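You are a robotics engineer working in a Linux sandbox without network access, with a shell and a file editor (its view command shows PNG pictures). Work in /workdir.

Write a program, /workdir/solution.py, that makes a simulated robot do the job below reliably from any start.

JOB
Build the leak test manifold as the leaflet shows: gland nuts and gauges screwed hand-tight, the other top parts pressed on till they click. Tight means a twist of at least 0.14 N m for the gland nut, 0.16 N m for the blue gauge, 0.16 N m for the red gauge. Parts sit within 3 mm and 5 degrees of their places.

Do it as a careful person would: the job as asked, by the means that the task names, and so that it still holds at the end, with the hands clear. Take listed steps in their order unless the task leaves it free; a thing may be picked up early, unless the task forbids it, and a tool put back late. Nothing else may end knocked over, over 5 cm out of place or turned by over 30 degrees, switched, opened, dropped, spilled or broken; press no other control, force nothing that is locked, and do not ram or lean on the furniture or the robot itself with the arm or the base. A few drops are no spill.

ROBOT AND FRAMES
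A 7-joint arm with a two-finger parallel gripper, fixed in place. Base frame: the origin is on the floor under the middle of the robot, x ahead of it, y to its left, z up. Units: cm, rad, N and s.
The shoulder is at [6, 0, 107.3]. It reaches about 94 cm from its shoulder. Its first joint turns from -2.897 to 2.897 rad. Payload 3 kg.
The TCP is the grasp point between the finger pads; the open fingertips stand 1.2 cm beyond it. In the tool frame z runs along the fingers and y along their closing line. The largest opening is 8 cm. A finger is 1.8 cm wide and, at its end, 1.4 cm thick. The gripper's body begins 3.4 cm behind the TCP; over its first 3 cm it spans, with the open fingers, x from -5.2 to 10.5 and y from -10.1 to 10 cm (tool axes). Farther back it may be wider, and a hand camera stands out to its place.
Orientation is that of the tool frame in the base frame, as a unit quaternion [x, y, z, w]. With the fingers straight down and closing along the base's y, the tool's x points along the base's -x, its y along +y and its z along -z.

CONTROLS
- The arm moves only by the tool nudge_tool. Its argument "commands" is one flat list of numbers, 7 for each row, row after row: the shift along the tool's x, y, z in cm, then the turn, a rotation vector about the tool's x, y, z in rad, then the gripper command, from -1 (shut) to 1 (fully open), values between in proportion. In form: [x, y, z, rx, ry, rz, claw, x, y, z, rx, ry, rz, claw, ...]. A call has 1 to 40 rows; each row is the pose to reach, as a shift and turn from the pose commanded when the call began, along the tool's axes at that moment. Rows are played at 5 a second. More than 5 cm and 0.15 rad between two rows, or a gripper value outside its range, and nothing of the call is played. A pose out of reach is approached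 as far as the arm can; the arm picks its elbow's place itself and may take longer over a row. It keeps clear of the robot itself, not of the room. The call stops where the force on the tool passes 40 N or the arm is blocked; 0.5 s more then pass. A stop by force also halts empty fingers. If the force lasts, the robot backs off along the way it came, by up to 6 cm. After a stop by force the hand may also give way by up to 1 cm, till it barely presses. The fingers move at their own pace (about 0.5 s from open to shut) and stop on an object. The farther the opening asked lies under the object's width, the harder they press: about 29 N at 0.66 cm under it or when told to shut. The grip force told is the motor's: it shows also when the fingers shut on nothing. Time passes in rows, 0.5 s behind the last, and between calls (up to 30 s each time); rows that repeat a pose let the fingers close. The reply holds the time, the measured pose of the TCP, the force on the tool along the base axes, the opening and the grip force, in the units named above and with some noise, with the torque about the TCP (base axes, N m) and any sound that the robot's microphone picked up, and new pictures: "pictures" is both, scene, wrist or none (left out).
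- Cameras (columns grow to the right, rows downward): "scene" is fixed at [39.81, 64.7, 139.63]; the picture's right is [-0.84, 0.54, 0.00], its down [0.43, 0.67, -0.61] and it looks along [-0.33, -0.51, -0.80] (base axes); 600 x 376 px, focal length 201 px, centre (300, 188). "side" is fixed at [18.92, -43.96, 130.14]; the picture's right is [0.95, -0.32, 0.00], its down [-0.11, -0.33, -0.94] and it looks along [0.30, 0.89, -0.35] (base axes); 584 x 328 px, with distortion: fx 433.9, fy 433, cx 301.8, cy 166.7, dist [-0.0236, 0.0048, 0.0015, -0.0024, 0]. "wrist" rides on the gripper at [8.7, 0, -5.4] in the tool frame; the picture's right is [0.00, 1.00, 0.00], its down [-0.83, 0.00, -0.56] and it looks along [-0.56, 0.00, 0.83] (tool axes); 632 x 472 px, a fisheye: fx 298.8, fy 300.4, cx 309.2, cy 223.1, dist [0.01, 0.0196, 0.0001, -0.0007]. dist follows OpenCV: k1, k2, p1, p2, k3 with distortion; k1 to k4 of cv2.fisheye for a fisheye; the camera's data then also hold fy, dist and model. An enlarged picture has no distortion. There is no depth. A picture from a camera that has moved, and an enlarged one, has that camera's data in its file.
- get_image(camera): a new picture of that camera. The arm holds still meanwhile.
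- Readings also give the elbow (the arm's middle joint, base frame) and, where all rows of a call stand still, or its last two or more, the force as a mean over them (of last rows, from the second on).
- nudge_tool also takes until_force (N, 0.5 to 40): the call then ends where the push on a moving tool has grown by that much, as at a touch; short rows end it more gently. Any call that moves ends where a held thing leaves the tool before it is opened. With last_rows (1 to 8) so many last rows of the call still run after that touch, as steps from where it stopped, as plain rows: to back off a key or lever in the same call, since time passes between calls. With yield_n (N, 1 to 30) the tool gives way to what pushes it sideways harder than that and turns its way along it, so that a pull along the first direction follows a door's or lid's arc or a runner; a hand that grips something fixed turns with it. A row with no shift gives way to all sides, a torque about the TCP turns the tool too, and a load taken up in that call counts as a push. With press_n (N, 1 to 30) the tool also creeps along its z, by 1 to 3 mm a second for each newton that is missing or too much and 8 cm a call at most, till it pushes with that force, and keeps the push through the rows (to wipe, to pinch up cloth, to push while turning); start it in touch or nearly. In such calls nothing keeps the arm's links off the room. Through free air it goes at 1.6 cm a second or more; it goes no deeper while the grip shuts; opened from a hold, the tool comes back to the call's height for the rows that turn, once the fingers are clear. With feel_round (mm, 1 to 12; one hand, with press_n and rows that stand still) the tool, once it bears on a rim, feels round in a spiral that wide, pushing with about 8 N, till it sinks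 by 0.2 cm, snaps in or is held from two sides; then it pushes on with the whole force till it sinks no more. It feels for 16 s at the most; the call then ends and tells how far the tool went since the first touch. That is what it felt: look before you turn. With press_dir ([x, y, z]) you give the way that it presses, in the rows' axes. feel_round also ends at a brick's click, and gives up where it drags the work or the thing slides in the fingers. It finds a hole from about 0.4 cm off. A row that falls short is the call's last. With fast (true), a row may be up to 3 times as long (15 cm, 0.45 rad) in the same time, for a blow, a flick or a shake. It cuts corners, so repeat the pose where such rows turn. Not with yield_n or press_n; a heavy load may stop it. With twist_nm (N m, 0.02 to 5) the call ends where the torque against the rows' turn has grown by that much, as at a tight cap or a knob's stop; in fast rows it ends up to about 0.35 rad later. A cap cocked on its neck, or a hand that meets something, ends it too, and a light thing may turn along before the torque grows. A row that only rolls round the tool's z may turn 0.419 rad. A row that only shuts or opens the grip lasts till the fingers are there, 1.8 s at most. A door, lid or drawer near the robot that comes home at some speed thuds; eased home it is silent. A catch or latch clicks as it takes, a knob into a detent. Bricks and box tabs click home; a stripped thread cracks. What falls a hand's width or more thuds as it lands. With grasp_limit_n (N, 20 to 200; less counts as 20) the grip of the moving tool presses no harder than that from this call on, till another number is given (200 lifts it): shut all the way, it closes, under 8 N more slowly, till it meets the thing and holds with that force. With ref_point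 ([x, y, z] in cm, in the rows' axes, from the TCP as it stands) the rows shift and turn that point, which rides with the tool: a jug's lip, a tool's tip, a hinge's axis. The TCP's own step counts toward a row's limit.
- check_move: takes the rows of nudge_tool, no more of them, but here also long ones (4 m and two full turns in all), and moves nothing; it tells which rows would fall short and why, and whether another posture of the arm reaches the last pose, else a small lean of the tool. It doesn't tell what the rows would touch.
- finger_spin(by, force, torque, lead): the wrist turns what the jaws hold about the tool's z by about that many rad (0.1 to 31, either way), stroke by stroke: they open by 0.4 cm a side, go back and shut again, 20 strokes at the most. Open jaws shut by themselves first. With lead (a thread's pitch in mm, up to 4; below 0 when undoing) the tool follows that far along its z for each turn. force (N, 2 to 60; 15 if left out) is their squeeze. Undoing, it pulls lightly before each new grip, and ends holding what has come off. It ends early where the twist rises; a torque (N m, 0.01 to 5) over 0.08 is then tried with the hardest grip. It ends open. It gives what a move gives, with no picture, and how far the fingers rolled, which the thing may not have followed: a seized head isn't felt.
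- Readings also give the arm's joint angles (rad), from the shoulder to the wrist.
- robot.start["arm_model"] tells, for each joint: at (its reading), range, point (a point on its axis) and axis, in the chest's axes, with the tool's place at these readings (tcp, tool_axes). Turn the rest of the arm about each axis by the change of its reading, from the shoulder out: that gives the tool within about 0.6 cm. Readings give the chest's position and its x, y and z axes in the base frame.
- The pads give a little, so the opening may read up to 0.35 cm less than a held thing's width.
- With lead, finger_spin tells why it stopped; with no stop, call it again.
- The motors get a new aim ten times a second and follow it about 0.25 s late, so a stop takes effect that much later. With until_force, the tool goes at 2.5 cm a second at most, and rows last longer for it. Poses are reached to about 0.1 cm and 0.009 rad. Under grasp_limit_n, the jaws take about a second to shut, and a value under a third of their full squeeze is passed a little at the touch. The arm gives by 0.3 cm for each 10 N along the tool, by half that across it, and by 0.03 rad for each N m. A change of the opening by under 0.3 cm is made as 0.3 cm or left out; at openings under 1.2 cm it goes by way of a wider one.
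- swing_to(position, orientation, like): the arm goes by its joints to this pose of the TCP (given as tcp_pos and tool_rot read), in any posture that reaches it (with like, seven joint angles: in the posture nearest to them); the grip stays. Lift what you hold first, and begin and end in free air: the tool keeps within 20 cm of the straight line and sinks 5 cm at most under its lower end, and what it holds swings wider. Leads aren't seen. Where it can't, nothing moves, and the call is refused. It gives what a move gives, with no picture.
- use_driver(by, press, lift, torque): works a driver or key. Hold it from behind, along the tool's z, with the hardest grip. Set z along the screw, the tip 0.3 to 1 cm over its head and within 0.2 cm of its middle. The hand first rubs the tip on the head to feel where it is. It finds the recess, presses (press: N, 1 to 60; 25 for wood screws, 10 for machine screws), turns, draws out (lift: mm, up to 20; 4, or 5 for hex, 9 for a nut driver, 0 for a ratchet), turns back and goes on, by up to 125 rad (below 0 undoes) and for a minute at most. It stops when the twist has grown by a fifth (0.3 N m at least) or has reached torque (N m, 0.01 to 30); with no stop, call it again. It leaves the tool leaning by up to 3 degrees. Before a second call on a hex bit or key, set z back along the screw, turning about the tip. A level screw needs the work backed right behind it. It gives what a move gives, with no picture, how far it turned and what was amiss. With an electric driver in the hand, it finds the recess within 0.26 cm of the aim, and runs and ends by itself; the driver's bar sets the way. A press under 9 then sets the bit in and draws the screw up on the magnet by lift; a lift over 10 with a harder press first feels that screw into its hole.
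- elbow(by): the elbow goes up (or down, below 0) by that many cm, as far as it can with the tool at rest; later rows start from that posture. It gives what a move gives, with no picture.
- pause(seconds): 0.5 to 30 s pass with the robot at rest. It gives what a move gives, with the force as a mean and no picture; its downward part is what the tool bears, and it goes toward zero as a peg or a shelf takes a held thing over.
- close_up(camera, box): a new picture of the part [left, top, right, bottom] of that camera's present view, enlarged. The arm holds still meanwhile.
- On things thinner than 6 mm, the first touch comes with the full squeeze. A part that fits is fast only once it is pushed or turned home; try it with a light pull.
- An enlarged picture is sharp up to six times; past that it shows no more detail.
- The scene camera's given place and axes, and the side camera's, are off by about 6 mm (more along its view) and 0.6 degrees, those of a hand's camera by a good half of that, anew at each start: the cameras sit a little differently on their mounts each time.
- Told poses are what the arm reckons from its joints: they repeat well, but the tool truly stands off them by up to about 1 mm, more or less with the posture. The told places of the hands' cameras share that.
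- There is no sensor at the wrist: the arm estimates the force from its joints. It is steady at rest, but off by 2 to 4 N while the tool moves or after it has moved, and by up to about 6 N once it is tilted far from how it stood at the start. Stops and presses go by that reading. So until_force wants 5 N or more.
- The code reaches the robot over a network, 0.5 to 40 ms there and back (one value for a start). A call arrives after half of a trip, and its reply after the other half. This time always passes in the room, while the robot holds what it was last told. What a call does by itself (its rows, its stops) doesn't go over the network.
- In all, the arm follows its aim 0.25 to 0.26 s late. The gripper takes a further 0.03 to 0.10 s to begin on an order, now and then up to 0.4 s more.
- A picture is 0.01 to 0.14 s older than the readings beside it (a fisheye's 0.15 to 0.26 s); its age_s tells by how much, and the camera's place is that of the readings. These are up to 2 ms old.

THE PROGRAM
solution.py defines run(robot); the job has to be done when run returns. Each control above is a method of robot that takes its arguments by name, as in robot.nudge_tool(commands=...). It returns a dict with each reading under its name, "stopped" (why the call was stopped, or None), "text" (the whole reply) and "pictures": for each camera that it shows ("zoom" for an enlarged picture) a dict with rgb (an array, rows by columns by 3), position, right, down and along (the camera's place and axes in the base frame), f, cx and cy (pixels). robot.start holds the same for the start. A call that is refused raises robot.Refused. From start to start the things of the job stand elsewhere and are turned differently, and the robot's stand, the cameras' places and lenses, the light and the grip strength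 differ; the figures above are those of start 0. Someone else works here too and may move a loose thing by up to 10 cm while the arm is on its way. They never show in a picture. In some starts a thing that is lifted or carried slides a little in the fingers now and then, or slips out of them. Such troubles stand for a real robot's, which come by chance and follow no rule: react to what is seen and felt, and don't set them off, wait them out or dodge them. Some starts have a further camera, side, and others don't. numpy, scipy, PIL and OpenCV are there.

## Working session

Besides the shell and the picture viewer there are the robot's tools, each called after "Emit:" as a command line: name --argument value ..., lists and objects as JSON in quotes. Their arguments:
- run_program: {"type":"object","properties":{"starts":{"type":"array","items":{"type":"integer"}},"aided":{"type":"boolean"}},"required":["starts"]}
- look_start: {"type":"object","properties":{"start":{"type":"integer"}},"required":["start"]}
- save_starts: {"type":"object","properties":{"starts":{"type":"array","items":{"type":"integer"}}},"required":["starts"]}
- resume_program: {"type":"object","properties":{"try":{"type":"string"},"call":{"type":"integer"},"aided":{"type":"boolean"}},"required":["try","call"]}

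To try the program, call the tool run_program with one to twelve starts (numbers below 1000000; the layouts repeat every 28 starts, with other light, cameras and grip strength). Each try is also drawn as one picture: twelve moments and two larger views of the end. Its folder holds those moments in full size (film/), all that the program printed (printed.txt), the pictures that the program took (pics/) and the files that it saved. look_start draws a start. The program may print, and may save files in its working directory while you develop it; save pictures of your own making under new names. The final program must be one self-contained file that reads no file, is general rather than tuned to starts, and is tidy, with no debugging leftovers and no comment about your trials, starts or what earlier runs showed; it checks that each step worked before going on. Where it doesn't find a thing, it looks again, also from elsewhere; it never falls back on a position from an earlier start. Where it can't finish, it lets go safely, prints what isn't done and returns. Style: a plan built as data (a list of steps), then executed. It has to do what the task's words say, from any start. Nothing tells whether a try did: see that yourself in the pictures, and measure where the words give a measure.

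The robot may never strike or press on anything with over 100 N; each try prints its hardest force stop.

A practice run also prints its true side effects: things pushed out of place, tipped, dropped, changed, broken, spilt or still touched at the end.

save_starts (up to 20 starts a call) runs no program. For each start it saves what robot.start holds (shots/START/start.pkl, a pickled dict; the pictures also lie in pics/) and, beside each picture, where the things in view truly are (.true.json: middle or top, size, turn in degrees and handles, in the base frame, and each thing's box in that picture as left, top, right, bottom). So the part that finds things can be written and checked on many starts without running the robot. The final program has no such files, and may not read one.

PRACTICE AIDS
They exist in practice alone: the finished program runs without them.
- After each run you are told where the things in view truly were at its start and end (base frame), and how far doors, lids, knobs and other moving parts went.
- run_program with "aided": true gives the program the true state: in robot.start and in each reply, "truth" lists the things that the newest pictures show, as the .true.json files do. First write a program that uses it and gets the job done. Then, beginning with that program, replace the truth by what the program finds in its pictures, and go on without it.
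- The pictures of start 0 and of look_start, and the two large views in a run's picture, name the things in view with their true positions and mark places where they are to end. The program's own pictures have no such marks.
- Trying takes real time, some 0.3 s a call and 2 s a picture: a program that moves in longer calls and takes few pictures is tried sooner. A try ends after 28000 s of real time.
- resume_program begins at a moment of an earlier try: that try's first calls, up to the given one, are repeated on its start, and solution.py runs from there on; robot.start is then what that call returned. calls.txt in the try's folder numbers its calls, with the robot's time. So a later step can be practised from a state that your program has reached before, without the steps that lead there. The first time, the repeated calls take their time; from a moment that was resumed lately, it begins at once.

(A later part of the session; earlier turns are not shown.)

Emit:
run_program --starts '[2021,2023,2025,2026,2027,2028,2029,2039]'

```text
start 2021: the program ran to its end; ended at 1442 s after 640 calls; force stops 0; side effects: none; picture: runs/035_start2021/film.png
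truly, at the start (base frame, cm): valve seat middle [63.5, 55.5, 84.8], turned 149.0 degrees; valve spindle middle [42.9, 16.9, 85.9], turned 24.0 degrees; valve seat middle [57.3, 56.5, 84.8], turned 3.0 degrees; valve spindle middle [50.9, 3.8, 84.6], turned 166.0 degrees; valve spindle middle [48.8, 34.6, 85.9], turned -135.0 degrees; gauze strainer middle [68.8, 45.5, 85.3], turned 47.0 degrees; gland nut middle [46.7, 62.2, 84.9], turned 76.0 degrees; gland nut middle [45.0, 42.0, 84.9], turned -35.0 degrees; gland nut middle [40.0, 55.4, 84.9], turned 32.0 degrees; sight ring middle [51.0, 55.8, 84.9], turned -94.0 degrees; safety vent middle [38.9, 40.1, 84.9], turned -66.0 degrees; blue gauge middle [44.3, 8.2, 86.4], turned 16.0 degrees; red gauge middle [54.2, 12.5, 87.1], turned -90.0 degrees; blue coupler middle [45.9, 55.4, 85.4], turned 100.0 degrees; red coupler middle [59.4, 66.5, 85.5], turned -139.0 degrees; blue handwheel middle [42.2, 47.5, 85.2], turned 83.0 degrees
truly, at the end (base frame, cm): valve seat middle [56.7, 28.0, 87.4], turned 172.0 degrees; valve spindle middle [56.7, 37.0, 89.7], turned 36.0 degrees; valve seat middle [56.7, 46.0, 87.4], turned 4.0 degrees; valve spindle middle [56.7, 28.0, 89.7], turned -64.0 degrees; valve spindle middle [56.7, 46.0, 89.7], turned -139.0 degrees; gauze strainer middle [62.3, 37.0, 87.9], turned 47.0 degrees; gland nut middle [56.7, 46.0, 89.3], turned 66.0 degrees; gland nut middle [56.7, 28.0, 89.3], turned -28.0 degrees; gland nut middle [56.7, 37.0, 89.3], turned 32.0 degrees; sight ring middle [62.3, 37.0, 89.3], turned -94.0 degrees; safety vent middle [56.7, 32.5, 89.6], turned 38.0 degrees; blue gauge middle [62.3, 42.8, 89.9], turned 24.0 degrees; red gauge middle [62.3, 31.2, 89.9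], turned -82.0 degrees; blue coupler middle [62.3, 48.3, 90.9], turned 150.0 degrees; red coupler middle [62.3, 25.7, 90.9], turned 127.0 degrees; blue handwheel middle [56.7, 46.0, 91.0], turned 92.0 degrees
Setback: the fingers have missed the blue handwheel
The manifold is built.

start 2023: the program ran to its end; ended at 1397 s after 587 calls; force stops 0; side effects: none; picture: runs/035_start2023/film.png
truly, at the start (base frame, cm): valve seat middle [13.4, 60.3, 84.8], turned 77.0 degrees; valve spindle middle [19.8, 46.4, 85.9], turned -176.0 degrees; valve seat middle [13.3, 55.2, 84.8], turned -101.0 degrees; valve spindle middle [22.8, 38.9, 85.9], turned -145.0 degrees; valve seat middle [26.6, 38.1, 84.8], turned 25.0 degrees; valve spindle middle [24.0, 45.4, 85.9], turned -75.0 degrees; gauze strainer middle [32.5, 49.4, 85.3], turned -177.0 degrees; gland nut middle [15.3, 45.9, 84.9], turned -146.0 degrees; gland nut middle [9.6, 48.5, 84.9], turned 101.0 degrees; gland nut middle [7.6, 64.7, 84.9], turned 142.0 degrees; sight ring middle [3.4, 47.6, 84.9], turned -173.0 degrees; safety vent middle [49.4, 55.0, 85.0], turned 179.0 degrees; blue gauge middle [42.1, 42.6, 86.4], turned -3.0 degrees; red gauge middle [52.1, 37.4, 86.4], turned -67.0 degrees; blue coupler middle [26.3, 51.1, 85.4], turned -37.0 degrees; red coupler middle [32.5, 67.6, 85.5], turned 159.0 degrees
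truly, at the end (base frame, cm): valve spindle middle [33.0, 56.7, 89.7], turned -167.0 degrees; valve seat middle [24.0, 56.7, 87.4], turned -101.0 degrees; valve spindle middle [42.0, 56.7, 89.7], turned -145.0 degrees; valve seat middle [42.0, 56.7, 87.4], turned 21.0 degrees; valve spindle middle [24.0, 56.7, 89.7], turned -76.0 degrees; gauze strainer middle [33.0, 62.3, 87.9], turned -177.0 degrees; gland nut middle [24.0, 56.7, 89.3], turned -145.0 degrees; gland nut middle [42.0, 56.7, 89.3], turned 96.0 degrees; gland nut middle [33.0, 56.7, 89.3], turned 143.0 degrees; sight ring middle [33.0, 62.3, 89.3], turned -173.0 degrees; safety vent middle [37.5, 56.7, 89.6], turned 94.0 degrees; blue gauge middle [27.2, 62.3, 89.9], turned 4.0 degrees; red gauge middle [38.8, 62.3, 89.9], turned -48.0 degrees; blue coupler middle [21.7, 62.3, 90.9], turned 176.0 degrees; red coupler middle [44.3, 62.3, 90.9], turned -38.0 degrees; blue handwheel middle [24.0, 56.7, 91.0], turned 160.0 degrees
The manifold is built.

start 2025: the program ran to its end; ended at 1374 s after 553 calls; force stops 0; side effects: none; picture: runs/035_start2025/film.png
truly, at the start (base frame, cm): valve seat middle [8.1, 50.1, 84.8], turned 81.0 degrees; valve spindle middle [-2.5, 62.5, 85.9], turned -25.0 degrees; valve seat middle [0.2, 53.4, 84.8], turned -29.0 degrees; valve spindle middle [25.3, 31.8, 85.9], turned -76.0 degrees; valve seat middle [16.6, 48.2, 84.8], turned -44.0 degrees; valve spindle middle [19.6, 51.8, 85.9], turned 88.0 degrees; gauze strainer middle [-7.9, 63.4, 85.3], turned 13.0 degrees; gland nut middle [4.0, 66.7, 84.9], turned -75.0 degrees; gland nut middle [21.5, 73.0, 84.9], turned 72.0 degrees; gland nut middle [-3.7, 75.9, 84.9],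 turned 130.0 degrees; sight ring middle [-4.4, 68.0, 84.9], turned -41.0 degrees; safety vent middle [26.3, 70.0, 84.9], turned 160.0 degrees; blue gauge middle [34.9, 55.6, 86.4], turned -52.0 degrees; red gauge middle [44.5, 44.5, 86.6], turned 46.0 degrees; blue coupler middle [3.7, 75.3, 85.4], turned 66.0 degrees; red coupler middle [3.7, 58.6, 85.5], turned -79.0 degrees
truly, at the end (base frame, cm): valve seat middle [23.8, 56.4, 87.4], turned 88.0 degrees; valve spindle middle [11.1, 69.1, 89.7], turned -23.0 degrees; valve seat middle [17.5, 62.7, 87.4], turned -28.0 degrees; valve spindle middle [23.9, 56.4, 89.7], turned -76.0 degrees; valve seat middle [11.1, 69.1, 87.4], turned -43.0 degrees; valve spindle middle [17.5, 62.7, 89.7], turned 88.0 degrees; gauze strainer middle [21.5, 66.6, 87.9], turned 13.0 degrees; gland nut middle [17.5, 62.7, 89.3], turned -96.0 degrees; gland nut middle [23.8, 56.4, 89.3], turned 70.0 degrees; gland nut middle [11.1, 69.1, 89.3], turned 135.0 degrees; sight ring middle [21.4, 66.7, 89.3], turned -58.0 degrees; safety vent middle [20.7, 59.5, 89.6], turned 99.0 degrees; blue gauge middle [17.3, 70.8, 89.9], turned -48.0 degrees; red gauge middle [25.5, 62.6, 90.1], turned -4.0 degrees; blue coupler middle [3.7, 75.3, 85.4], turned 66.0 degrees; red coupler middle [3.7, 58.6, 85.5], turned -79.0 degrees
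Setback: the red gauge has slipped out
Setback: the red gauge isn't in place
Setback: the fingers have hold of something that is stuck
Setback: the fingers have hold of something that is stuck
Setback: the fingers have hold of something that is stuck
Setback: the fingers have hold of something that is stuck
Setback: the fingers have hold of something that is stuck
Setback: the fingers have hold of something that is stuck
Setback: the fingers have hold of something that is stuck
Setback: the fingers have hold of something that is stuck
Not done, as there were too many setbacks: red gauge, blue coupler, red coupler, blue handwheel, yellow handwheel, red handwheel

start 2026: the program ran to its end; ended at 1380 s after 614 calls; force stops 1, the hardest at 40 N; side effects: none; picture: runs/035_start2026/film.png
truly, at the start (base frame, cm): valve seat middle [18.4, 47.3, 84.8], turned -109.0 degrees; valve spindle middle [39.8, 40.0, 85.9], turned -56.0 degrees; valve seat middle [16.0, 66.3, 84.8], turned -138.0 degrees; valve spindle middle [13.2, 45.4, 85.9], turned -116.0 degrees; valve seat middle [5.2, 57.9, 84.8], turned 93.0 degrees; valve spindle middle [59.2, 36.2, 84.6], turned 45.0 degrees; gauze strainer middle [-0.8, 65.1, 85.3], turned -63.0 degrees; gland nut middle [3.3, 61.7, 84.9], turned -140.0 degrees; gland nut middle [18.3, 70.5, 84.9], turned -129.0 degrees; gland nut middle [14.0, 54.8, 84.9], turned -30.0 degrees; sight ring middle [35.9, 58.9, 84.9], turned 136.0 degrees; safety vent middle [46.6, 43.8, 84.9], turned 169.0 degrees; blue gauge middle [47.1, 29.7, 86.4], turned -27.0 degrees; red gauge middle [33.6, 22.5, 86.4], turned 80.0 degrees; blue coupler middle [1.7, 51.1, 85.4], turned 120.0 degrees; red coupler middle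 [14.0, 78.5, 85.5], turned -108.0 degrees
truly, at the end (base frame, cm): valve seat middle [21.8, 58.5, 87.4], turned -110.0 degrees; valve spindle middle [21.7, 58.5, 89.7], turned -59.0 degrees; valve spindle middle [34.4, 45.7, 89.7], turned -118.0 degrees; valve seat middle [34.5, 45.8, 87.4], turned 94.0 degrees; valve spindle middle [28.1, 52.1, 89.7], turned 85.0 degrees; gauze strainer middle [32.1, 56.1, 87.9], turned -70.0 degrees; gland nut middle [28.1, 52.1, 89.3], turned -140.0 degrees; gland nut middle [34.4, 45.7, 89.3], turned -129.0 degrees; gland nut middle [21.7, 58.5, 89.3], turned -33.0 degrees; sight ring middle [32.0, 56.1, 89.3], turned 137.0 degrees; safety vent middle [31.3, 48.9, 89.6], turned 94.0 degrees; blue gauge middle [27.9, 60.2, 89.9], turned 5.0 degrees; red gauge middle [36.1, 52.0, 89.9], turned 88.0 degrees; blue coupler middle [24.1, 64.1, 90.9], turned 162.0 degrees; red coupler middle [40.0, 48.1, 90.9], turned 123.0 degrees; blue handwheel middle [21.7, 58.5, 91.0], turned -31.0 degrees
Setback: the fingers have missed the valve seat
The manifold is built.

start 2027: the program ran to its end; ended at 1367 s after 610 calls; force stops 0; side effects: none; picture: runs/035_start2027/film.png
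truly, at the start (base frame, cm): valve seat middle [17.1, 42.9, 84.8], turned 71.0 degrees; valve spindle middle [23.4, 34.4, 85.9], turned -34.0 degrees; valve seat middle [67.2, 52.6, 84.8], turned 50.0 degrees; valve spindle middle [38.2, 33.3, 85.9], turned 15.0 degrees; valve seat middle [62.7, 52.6, 84.8], turned 134.0 degrees; valve spindle middle [45.7, 43.5, 85.9], turned -41.0 degrees; gauze strainer middle [28.7, 23.3, 85.3], turned -118.0 degrees; gland nut middle [20.5, 38.5, 84.9], turned -101.0 degrees; gland nut middle [30.3, 34.6, 84.9], turned -122.0 degrees; gland nut middle [29.6, 16.9, 84.9], turned 1.0 degrees; sight ring middle [25.9, 27.0, 84.9], turned -127.0 degrees; safety vent middle [68.6, 57.6, 84.9], turned 132.0 degrees; blue gauge middle [51.0, 62.3, 86.4], turned -96.0 degrees; red gauge middle [56.9, 48.0, 86.4], turned -98.0 degrees; blue coupler middle [39.2, 22.3, 85.4], turned -10.0 degrees; red coupler middle [35.1, 28.0, 85.5], turned -7.0 degrees
truly, at the end (base frame, cm): valve seat middle [39.8, 49.3, 87.4], turned 71.0 degrees; valve spindle middle [39.8, 49.3, 89.7], turned -40.0 degrees; valve seat middle [46.2, 55.7, 87.4], turned 98.0 degrees; valve spindle middle [46.2, 55.7, 89.7], turned 15.0 degrees; valve seat middle [33.5, 42.9, 87.4], turned 133.0 degrees; valve spindle middle [33.4, 42.9, 89.7], turned -39.0 degrees; gauze strainer middle [35.8, 53.3, 87.9], turned -118.0 degrees; gland nut middle [39.8, 49.3, 89.3], turned -114.0 degrees; gland nut middle [33.4, 42.9, 89.3], turned -123.0 degrees; gland nut middle [46.2, 55.6, 89.3], turned -27.0 degrees; sight ring middle [35.9, 53.2, 89.3], turned -127.0 degrees; safety vent middle [43.0, 52.5, 89.6], turned 100.0 degrees; blue gauge middle [31.7,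 49.1, 89.9], turned -89.0 degrees; red gauge middle [40.0, 57.3, 89.9], turned -92.0 degrees; blue coupler middle [27.9, 45.3, 90.9], turned 176.0 degrees; red coupler middle [43.8, 61.2, 90.9], turned -62.0 degrees
The manifold is built.

start 2028: the program ran to its end; ended at 1460 s after 641 calls; force stops 1, the hardest at 40 N; side effects: none; picture: runs/035_start2028/film.png
truly, at the start (base frame, cm): valve seat middle [55.5, -9.4, 84.8], turned 12.0 degrees; valve spindle middle [81.3, -3.3, 85.9], turned -97.0 degrees; valve seat middle [62.9, -33.9, 84.8], turned 3.0 degrees; valve spindle middle [58.4, -18.5, 85.9], turned 99.0 degrees; valve seat middle [48.9, -20.4, 84.8], turned 145.0 degrees; valve spindle middle [51.7, -18.1, 85.9], turned -22.0 degrees; gauze strainer middle [78.2, 11.2, 85.3], turned -158.0 degrees; gland nut middle [64.9, -6.4, 84.9], turned -164.0 degrees; gland nut middle [92.6, -9.0, 84.9], turned 82.0 degrees; gland nut middle [76.5, 3.5, 84.9], turned -141.0 degrees; sight ring middle [72.3, -1.4, 84.9], turned 93.0 degrees; safety vent middle [57.9, -23.3, 84.9], turned -42.0 degrees; blue gauge middle [55.6, -38.0, 87.1], turned -135.0 degrees; red gauge middle [52.4, -26.4, 86.4], turned 126.0 degrees; blue coupler middle [74.0, 8.0, 85.4], turned -152.0 degrees; red coupler middle [88.2, -3.4, 85.5], turned -67.0 degrees
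truly, at the end (base frame, cm): valve seat middle [76.2, -11.1, 87.4], turned 10.0 degrees; valve spindle middle [76.2, -11.1, 89.7], turned -96.0 degrees; valve seat middle [63.4, -23.9, 87.4], turned 65.0 degrees; valve spindle middle [69.8, -17.4, 89.7], turned 98.0 degrees; valve seat middle [69.8, -17.5, 87.4], turned 146.0 degrees; valve spindle middle [63.4, -23.8, 89.7], turned -27.0 degrees; gauze strainer middle [73.7, -21.4, 87.9], turned -158.0 degrees; gland nut middle [63.4, -23.8, 89.3], turned -172.0 degrees; gland nut middle [69.8, -17.5, 89.3], turned 81.0 degrees; gland nut middle [76.2, -11.1, 89.3], turned -135.0 degrees; sight ring middle [73.8, -21.4, 89.3], turned 91.0 degrees; safety vent middle [66.6, -20.6, 89.6], turned 98.0 degrees; blue gauge middle [77.9, -17.3, 89.9], turned -128.0 degrees; red gauge middle [69.7, -25.5, 89.9], turned 142.0 degrees; blue coupler middle [81.7, -13.4, 90.9], turned 118.0 degrees; red coupler middle [65.8, -29.4, 90.9], turned 111.0 degrees
Setback: something is in the way
The manifold is built.

start 2029: the program ran to its end; ended at 1363 s after 610 calls; force stops 0; side effects: none; picture: runs/035_start2029/film.png
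truly, at the start (base frame, cm): valve seat middle [47.2, 46.4, 84.8], turned 169.0 degrees; valve spindle middle [48.5, 40.4, 85.9], turned 87.0 degrees; valve seat middle [65.7, 50.3, 84.8], turned 84.0 degrees; valve spindle middle [54.1, 49.1, 85.9], turned -57.0 degrees; valve seat middle [40.7, 26.0, 84.8], turned -69.0 degrees; valve spindle middle [46.0, 33.9, 85.9], turned -61.0 degrees; gauze strainer middle [50.0, 51.7, 85.3], turned 28.0 degrees; gland nut middle [67.6, 43.2, 84.9], turned 9.0 degrees; gland nut middle [40.4, 59.4, 84.9], turned -67.0 degrees; gland nut middle [43.2, 13.3, 84.9], turned 105.0 degrees; sight ring middle [39.3, 45.3, 84.9], turned 102.0 degrees; safety vent middle [66.7, 15.6, 84.9], turned 127.0 degrees; blue gauge middle [50.9, 0.6, 85.9], turned 16.0 degrees; red gauge middle [59.7, 15.6, 86.4], turned 34.0 degrees; blue coupler middle [61.7, 55.4, 85.4], turned 53.0 degrees; red coupler middle [52.3, 60.2, 85.5], turned -43.0 degrees
truly, at the end (base frame, cm): valve seat middle [56.7, 41.0, 87.4], turned 171.0 degrees; valve spindle middle [56.7, 32.0, 89.7], turned 90.0 degrees; valve seat middle [56.7, 23.0, 87.4], turned 77.0 degrees; valve spindle middle [56.7, 23.0, 89.7], turned -54.0 degrees; valve seat middle [56.7, 32.0, 87.4], turned -71.0 degrees; valve spindle middle [56.7, 41.0, 89.7], turned -62.0 degrees; gauze strainer middle [62.3, 32.0, 87.9], turned 28.0 degrees; gland nut middle [56.7, 32.0, 89.3], turned 6.0 degrees; gland nut middle [56.7, 23.0, 89.3], turned -66.0 degrees; gland nut middle [56.7, 41.0, 89.3], turned 104.0 degrees; sight ring middle [62.3, 32.0, 89.3], turned 103.0 degrees; safety vent middle [56.7, 27.5, 89.6], turned 28.0 degrees; blue gauge middle [62.3, 37.8, 89.9], turned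 79.0 degrees; red gauge middle [62.3, 26.2, 89.9], turned 8.0 degrees; blue coupler middle [62.3, 43.3, 90.9], turned 108.0 degrees; red coupler middle [62.3, 20.7, 90.9], turned 172.0 degrees
The manifold is built.

start 2039: the program ran to its end; ended at 1469 s after 661 calls; force stops 0; side effects: none; picture: runs/035_start2039/film.png
truly, at the start (base frame, cm): valve seat middle [73.1, 59.5, 84.8], turned -96.0 degrees; valve spindle middle [64.5, 37.1, 85.9], turned -127.0 degrees; valve spindle middle [53.3, 52.1, 85.9], turned 155.0 degrees; valve seat middle [64.5, 14.4, 84.8], turned -112.0 degrees; valve spindle middle [59.3, 28.4, 85.9], turned 22.0 degrees; gauze strainer middle [62.3, 47.1, 85.3], turned 163.0 degrees; gland nut middle [62.8, 58.8, 84.9], turned -22.0 degrees; gland nut middle [66.3, 29.2, 84.9], turned 120.0 degrees; gland nut middle [56.0, 7.2, 84.9], turned -146.0 degrees; sight ring middle [56.0, 34.3, 84.9], turned -97.0 degrees; safety vent middle [79.1, 2.5, 84.9], turned -49.0 degrees; blue gauge middle [74.3, 15.6, 86.4], turned -168.0 degrees; red gauge middle [84.7, 13.0, 86.2], turned 178.0 degrees; blue coupler middle [69.5, 48.7, 85.4], turned 178.0 degrees; red coupler middle [82.6, 19.9, 85.5], turned -97.0 degrees; blue handwheel middle [57.0, 58.3, 85.2], turned 102.0 degrees
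truly, at the end (base frame, cm): valve seat middle [71.7, 32.0, 87.4], turned -155.0 degrees; valve spindle middle [71.7, 41.0, 89.7], turned -127.0 degrees; valve spindle middle [71.7, 23.0, 89.7], turned 153.0 degrees; valve seat middle [71.7, 41.0, 87.4], turned -89.0 degrees; valve spindle middle [71.7, 32.0, 89.7], turned 23.0 degrees; gauze strainer middle [77.3, 32.0, 87.9], turned 156.0 degrees; gland nut middle [71.7, 41.0, 89.3], turned -30.0 degrees; gland nut middle [71.7, 23.0, 89.3], turned 114.0 degrees; gland nut middle [71.7, 32.0, 89.3], turned -150.0 degrees; sight ring middle [77.3, 32.0, 89.3], turned -97.0 degrees; safety vent middle [71.7, 27.5, 89.6], turned 12.0 degrees; blue gauge middle [77.3, 37.8, 89.9], turned 150.0 degrees; red gauge middle [77.3, 26.2, 89.9], turned -176.0 degrees; blue coupler middle [77.3, 43.3, 90.9], turned -150.0 degrees; red coupler middle [77.3, 20.7, 90.9], turned 101.0 degrees; blue handwheel middle [71.7, 41.0, 91.0], turned 102.0 degrees
The manifold is built.
```

```bash
cd /workdir; ls runs/035_start2025 runs/035_start2025/film; cat runs/035_start2025/printed.txt; tail -n 170 runs/035_start2025/calls.txt | cut -c1-220
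```

```text
runs/035_start2025:
calls.txt
film
film.png
pics
printed.txt
solution.py

runs/035_start2025/film:
00_0s.png
01_26s.png
02_82s.png
03_106s.png
04_134s.png
05_209s.png
06_259s.png
07_500s.png
08_666s.png
09_889s.png
10_1275s.png
11_1374s.png
Setback: the red gauge has slipped out
Setback: the red gauge isn't in place
Setback: the fingers have hold of something that is stuck
Setback: the fingers have hold of something that is stuck
Setback: the fingers have hold of something that is stuck
Setback: the fingers have hold of something that is stuck
Setback: the fingers have hold of something that is stuck
Setback: the fingers have hold of something that is stuck
Setback: the fingers have hold of something that is stuck
Setback: the fingers have hold of something that is stuck
Not done, as there were too many setbacks: red gauge, blue coupler, red coupler, blue handwheel, yellow handwheel, red handwheel
384 939.9 s nudge_tool
385 941.3 s nudge_tool
386 942.8 s nudge_tool
387 943.7 s nudge_tool
388 948.5 s nudge_tool
389 950.9 s elbow
390 952.4 s nudge_tool
391 954.4 s nudge_tool
392 955.7 s nudge_tool
393 957.1 s nudge_tool
394 959.3 s nudge_tool
395 959.3 s close_up
396 964.9 s nudge_tool
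397 967.9 s nudge_tool
398 969.2 s nudge_tool
399 970.8 s nudge_tool
400 971.7 s nudge_tool
401 972.7 s nudge_tool
402 974.3 s nudge_tool
403 975.4 s nudge_tool
404 981.6 s nudge_tool
405 983.8 s nudge_tool
406 983.8 s close_up
407 987.8 s nudge_tool
408 987.8 s close_up
409 994.6 s nudge_tool
410 998.4 s nudge_tool
411 1001.3 s nudge_tool
412 1002.3 s nudge_tool
413 1003.2 s nudge_tool
414 1004.5 s nudge_tool
415 1006.1 s nudge_tool
416 1007.0 s nudge_tool
417 1008.4 s nudge_tool
418 1011.2 s nudge_tool
419 1012.3 s nudge_tool
420 1013.6 s nudge_tool
421 1014.6 s nudge_tool
422 1016.6 s nudge_tool
423 1023.6 s nudge_tool
424 1024.9 s nudge_tool
425 1026.2 s nudge_tool
426 1027.2 s nudge_tool
427 1028.1 s nudge_tool
428 1092.0 s finger_spin
429 1112.1 s finger_spin
430 1115.7 s finger_spin
431 1116.8 s nudge_tool
432 1118.2 s nudge_tool
433 1119.5 s nudge_tool
434 1120.3 s nudge_tool
435 1121.0 s nudge_tool
436 1121.7 s nudge_tool
437 1127.9 s nudge_tool
438 1133.3 s nudge_tool
439 1133.3 s close_up
440 1136.7 s nudge_tool
441 1136.8 s close_up
442 1140.2 s nudge_tool
443 1140.2 s close_up
444 1144.4 s nudge_tool
445 1147.3 s nudge_tool
446 1148.3 s nudge_tool
447 1149.2 s nudge_tool
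448 1150.2 s nudge_tool
449 1152.0 s nudge_tool
450 1153.3 s nudge_tool
451 1154.6 s nudge_tool
452 1155.8 s nudge_tool
453 1157.5 s nudge_tool
454 1157.6 s close_up
455 1160.7 s nudge_tool
456 1160.8 s close_up
457 1168.4 s nudge_tool
458 1172.2 s nudge_tool
459 1173.8 s elbow
460 1173.8 s close_up
461 1183.7 s nudge_tool
462 1187.8 s nudge_tool
463 1187.9 s close_up
464 1190.8 s nudge_tool
465 1190.9 s close_up
466 1197.3 s nudge_tool
467 1197.4 s close_up
468 1200.3 s nudge_tool
469 1200.4 s close_up
470 1207.0 s nudge_tool
471 1209.9 s nudge_tool
472 1210.8 s nudge_tool
473 1211.8 s nudge_tool
474 1212.7 s nudge_tool
475 1214.5 s nudge_tool
476 1215.9 s nudge_tool
477 1217.3 s nudge_tool
478 1218.4 s nudge_tool
479 1221.0 s nudge_tool
480 1221.0 s close_up
481 1227.8 s nudge_tool
482 1227.9 s close_up
483 1232.0 s nudge_tool
484 1232.0 s close_up
485 1237.2 s nudge_tool
486 1237.2 s close_up
487 1240.9 s nudge_tool
488 1240.9 s close_up
489 1246.6 s nudge_tool
490 1249.6 s nudge_tool
491 1250.5 s nudge_tool
492 1251.4 s nudge_tool
493 1252.8 s nudge_tool
494 1254.2 s nudge_tool
495 1255.3 s nudge_tool
496 1256.4 s nudge_tool
497 1259.0 s nudge_tool
498 1259.0 s close_up
499 1263.8 s nudge_tool
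500 1263.8 s close_up
501 1266.7 s nudge_tool
502 1266.7 s close_up
503 1271.2 s nudge_tool
504 1274.1 s nudge_tool
505 1275.0 s nudge_tool
506 1276.9 s nudge_tool
507 1278.2 s nudge_tool
508 1279.5 s nudge_tool
509 1280.7 s nudge_tool
510 1283.3 s nudge_tool
511 1283.3 s close_up
512 1291.1 s nudge_tool
513 1291.1 s close_up
514 1296.4 s nudge_tool
515 1296.5 s close_up
516 1304.1 s nudge_tool
517 1307.0 s nudge_tool
518 1308.0 s nudge_tool
519 1308.9 s nudge_tool
520 1309.8 s nudge_tool
521 1311.2 s nudge_tool
522 1312.7 s nudge_tool
523 1314.0 s nudge_tool
524 1315.1 s nudge_tool
525 1317.5 s nudge_tool
526 1317.6 s close_up
527 1323.1 s nudge_tool
528 1323.1 s close_up
529 1327.0 s nudge_tool
530 1327.1 s close_up
531 1332.2 s nudge_tool
532 1335.2 s nudge_tool
533 1336.1 s nudge_tool
534 1337.0 s nudge_tool
535 1338.0 s nudge_tool
536 1339.3 s nudge_tool
537 1340.7 s nudge_tool
538 1342.3 s nudge_tool
539 1343.4 s nudge_tool
540 1346.0 s nudge_tool
541 1346.0 s close_up
542 1351.7 s nudge_tool
543 1351.8 s close_up
544 1358.1 s nudge_tool
545 1358.2 s close_up
546 1363.5 s nudge_tool
547 1366.5 s nudge_tool
548 1367.4 s nudge_tool
549 1368.3 s nudge_tool
550 1369.7 s nudge_tool
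551 1371.0 s nudge_tool
552 1372.4 s nudge_tool
553 1374.1 s nudge_tool
```

View /workdir/runs/035_start2025/film.png

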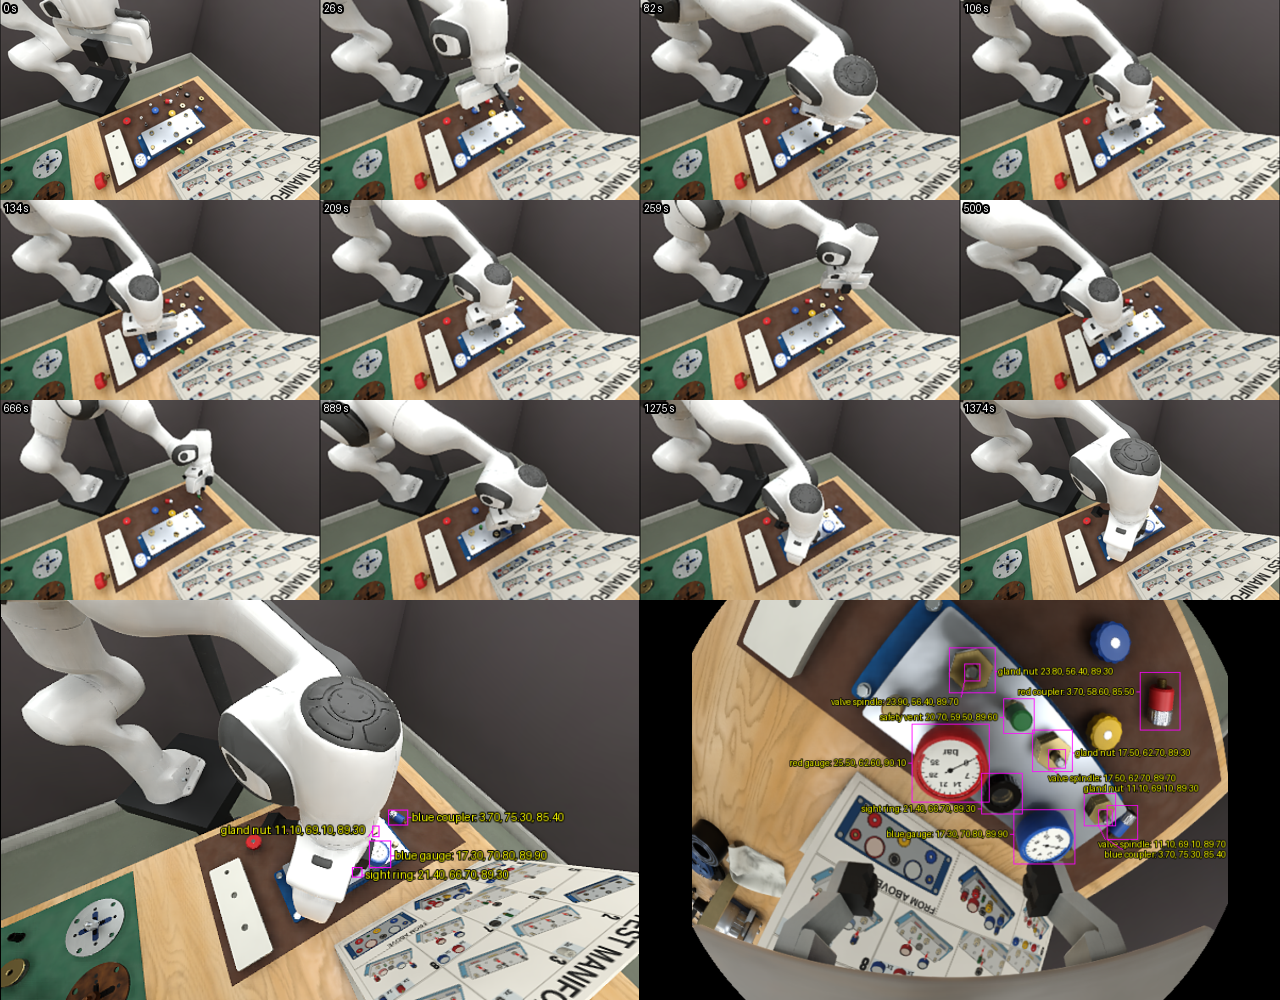

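```bash
cd /workdir/dev && cat p92_job.py
```

```text
# Heights are those of the part's foot over the plate: where it meets the port's mouth, where the fingers
# let it go, and where it ends.
Step = namedtuple("Step", "kind port mouth entry home fixing")
PLAN = (
    [Step(SEAT, port, 0.75, 0.35, -1.8, "drop") for port in VALVES]
    + [Step(SPINDLE, port, 0.75, -0.6, -0.6, "stand") for port in VALVES]
    + [Step(NUT, port, 2.8, 0.5, 0.0, "screw") for port in VALVES]
    + [Step(STRAINER, STRAINER_PORT, 0.5, -0.4, -1.8, "drop"),
       Step(VENT, VENT_PORT, 0.0, -0.8, -0.9, "click"),
       Step(RING, STRAINER_PORT, 0.5, 0.1, 0.0, "click")]
    + [Step(kind, port, 0.0, -0.5, -0.9, "screw") for kind, port in zip(GAUGES, GAUGE_PORTS)]
    + [Step(kind, port, 1.5, 0.1, 0.0, "click") for kind, port in zip(COUPLERS, NIPPLES)]
    + [Step(kind, port, 2.8, 1.5, 1.4, "click") for kind, port in zip(HANDWHEELS, VALVES)])
ATTEMPTS = 10
# The threads: pitch (mm), least length (rad), the twist to ask for and the least that will do (N m).
PITCH, THREAD, TWIST, TIGHT = 1.5, 15.0, 0.25, 0.19
# How filled a bore looks at least with this part in it.
FILLED = {SEAT: 0.075, STRAINER: 0.3}


class Job:
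    """Carries out the steps of a plan."""

    def __init__(self, robot, plan):
        self.arm, self.bench = Arm(robot), Bench(plan)
        self.hand = Hand(self.arm, self.bench)
        self.eye, self.planner = Eye(self.hand), self.hand.planner
        self.setbacks = (Setback, robot.Refused, ValueError)

    def make_room(self):
        """Moves parts away from the manifold that would be hard to get at when their turn has come."""
        bench = self.bench
        for kind, last in {step.kind: k for k, step in enumerate(bench.steps) if k}.items():
            goal = bench.goal(bench.steps[last], bench.steps[last].entry)
            fitted = [bench.goal(step, step.home) for step in bench.steps[:last]]
            for guess in [part for part in bench.loose if part.kind is kind and part.quality > 0.3]:
                if bench.block.gap(guess.centre) < 9.0 and self.planner.hemmed_in(guess, goal, fitted):
                    part = self.eye.inspect(guess)
                    if part:
                        self.hand.shift(part)

    def free(self, part):
        """Shifts a part, or else one of those that hem it in."""
        if self.hand.shift(part):
            return
        gaps = {other: gap_to(other.solids, part.skin(), 20.0).min() for other in self.bench.loose if other is not part}
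        for guess in sorted(gaps, key=gaps.get)[:4]:
            other = gaps[guess] < 7.0 and self.eye.inspect(guess)
            if other and self.hand.shift(other):
                return
        raise Setback(f"no way to get at the {part.kind.name}")

    def take(self, step):
        """Takes a step's part from the top. One that can't be taken so is shifted first, as is any on the manifold."""
        bench, hand = self.bench, self.hand
        for _ in range(8):
            strays = [part for part in bench.loose if bench.on_plate(part)]
            part = self.eye.inspect(strays[0]) if strays else self.eye.find(step.kind)
            if part is None:
                continue
            direct = not strays and not bench.on_plate(part) and hand.misses <= 2
            move = direct and self.planner.fitting(part, bench.goal(step, step.entry))
            if move:
                return hand.pick(part, move)
            self.free(part)
        raise Setback(f"no way to take the {step.kind.name}")

    def insert(self, step):
        """Brings the held part into its port, by feel where it meets the rim, and lets it go there."""
        arm, hand = self.arm, self.hand
        above, drops = step.mouth - step.entry, step.fixing == "drop"
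        position, axes = hand.pose_for([self.bench.goal(step, step.entry)])
        hand.come_over(position, axes, above + 1.5, above + 0.4)
        arm.clicked = False
        beyond, slack = (0.0, 0.14) if drops else (0.6, np.clip(above / 2, 0.3, 0.6))
        for push in (8, 8, 12, 16, 0):
            touched = arm.clicked or hand.lower(np.r_[arm.position[:2], position[2] - beyond], axes)
            if not touched and not drops:
                raise Setback(f"the {step.kind.name} meets nothing in its port")
            off = arm.position - position
            astray = np.hypot(*off[:2]) > 0.65 or off[2] > above + 0.25
            if arm.clicked or (off[2] < slack and not astray):
                return hand.let_go()
            if astray:
                break
            if push:
                arm.press(3, push, feel_round=3.5)
                hand.check()
        raise Setback(f"the {step.kind.name} doesn't go in")

    def over_top(self, step, height):
        """The hand's pose, upright and turned as it is, with the fingertips this far over a part's top."""
        tips = self.bench.goal(step, step.entry).centre + UP * (step.kind.height / 2 + height)
        return self.arm.reaching(tips, hand_down(bearing(-self.arm.axes[:, 0])))

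    def is_in(self, step):
        """Whether a part that needs no fastening is seen in its bore, or its stem is felt to stand there."""
        if step.fixing == "drop":
            return self.eye.filling(step.port) > FILLED[step.kind]
        goal = self.bench.goal(step, step.entry)
        move = self.planner.fitting(goal, goal)
        if move is None:
            return False
        self.arm.opening = move.grip.opening
        self.hand.come_over(move.position, move.axes, 1.0, 0.0)
        width = self.arm.set_jaws(0.0)
        self.arm.set_jaws(move.grip.opening)
        return abs(width - move.grip.width + 0.1) < 0.25

    def drop(self, step):
        """Whether the part has dropped from between the fingers into its bore."""
        self.hand.rise(0.45)
        return not self.hand.take_back(self.bench.goal(step, step.mouth)) and self.is_in(step)

    def stand(self, step):
        return self.is_in(step)

    def screw(self, step):
        """Screws the part down; tells whether it has run its thread's length and is tight. If not, takes it off."""
        self.arm.settle(*self.over_top(step, -0.8))
        turned, stopped = self.arm.spin(2 * THREAD, PITCH, TWIST)
        slipped = re.search(r"([\d.]+) N m", stopped or "")
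        if stopped and turned > THREAD and (float(slipped[1]) > TIGHT if slipped else "torque" in stopped):
            return True
        self.arm.spin(-turned - 3.0, PITCH, 2 * TWIST)
        self.hand.take_back(self.bench.goal(step, step.entry))
        return False

    def click(self, step):
        """Presses on the part's top with the shut fingers; tells whether it has clicked."""
        arm, (position, axes) = self.arm, self.over_top(step, 0.6)
        if not arm.clicked:
            self.hand.rise(position[2] - arm.position[2])
            arm.set_jaws(0.0)
            arm.settle(position, axes)
            self.hand.lower(position - 1.2 * UP, axes)
        for push in (18, 26, 30, 30):
            if not arm.clicked:
                arm.press(8, push)
        return arm.clicked

    def attempt(self, step):
        """Does a step, unless a part that had got away has fallen into its port."""
        bench = self.bench
        lost = step.kind in bench.lost and bench.lacking(step.kind) > 0
        if not (lost and step.fixing in ("drop", "stand") and self.is_in(step)):
            self.take(step)
            self.insert(step)
            bench.lost[step.kind] = self.arm.position
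            if not getattr(self, step.fixing)(step):
                raise Setback(f"the {step.kind.name} isn't in place")
        bench.fit(step)
        if bench.lacking(step.kind) <= 0 or not lost:
            bench.lost.pop(step.kind, None)

    def recover(self, count):
        """Gets back to empty fingers in free air, and to knowing where the parts are."""
        self.hand.rise(4.0)
        if self.hand.held is not None:
            self.hand.put_aside(count)
        self.eye.seek_lost()

    def persist(self, action):
        """Tries an action till it goes through."""
        for count in range(ATTEMPTS):
            try:
                if count:
                    self.recover(count - 1)
                return action()
            except self.setbacks as setback:
                print(f"Setback: {setback}")
        raise Failure("there were too many setbacks")

    def carry_out(self, step):
        self.eye.used.clear()
        if step.kind in (SPINDLE, VENT) and not any(part.kind is step.kind for part in self.bench.fitted):
            with suppress(Failure):
                self.persist(self.make_room)
        self.persist(lambda: self.attempt(step))
        with suppress(*self.setbacks):
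            self.hand.rise(step.kind.size + 2.0)

    def finish(self):
        """Lets go of what is held, on the mat or else on what is below, and takes the hand clear."""
        arm, hand = self.arm, self.hand
        with suppress(*self.setbacks):
            if hand.held is not None:
                hand.put_aside(0)
        with suppress(*self.setbacks):
            if hand.held is not None:
                arm.move(np.r_[arm.position[:2], MAT], step=0.5, until_force=TOUCH)
                hand.let_go()
            hand.rise(10.0)


def run(robot):
    job = Job(robot, PLAN)
    try:
        job.persist(job.eye.get_bearings)
        for step in PLAN:
            job.carry_out(step)
    except Failure as failure:
        print(f"Not done, as {failure}: " + ", ".join(step.kind.name for step in job.bench.steps))
    else:
        print("The manifold is built.")
    job.finish()
```

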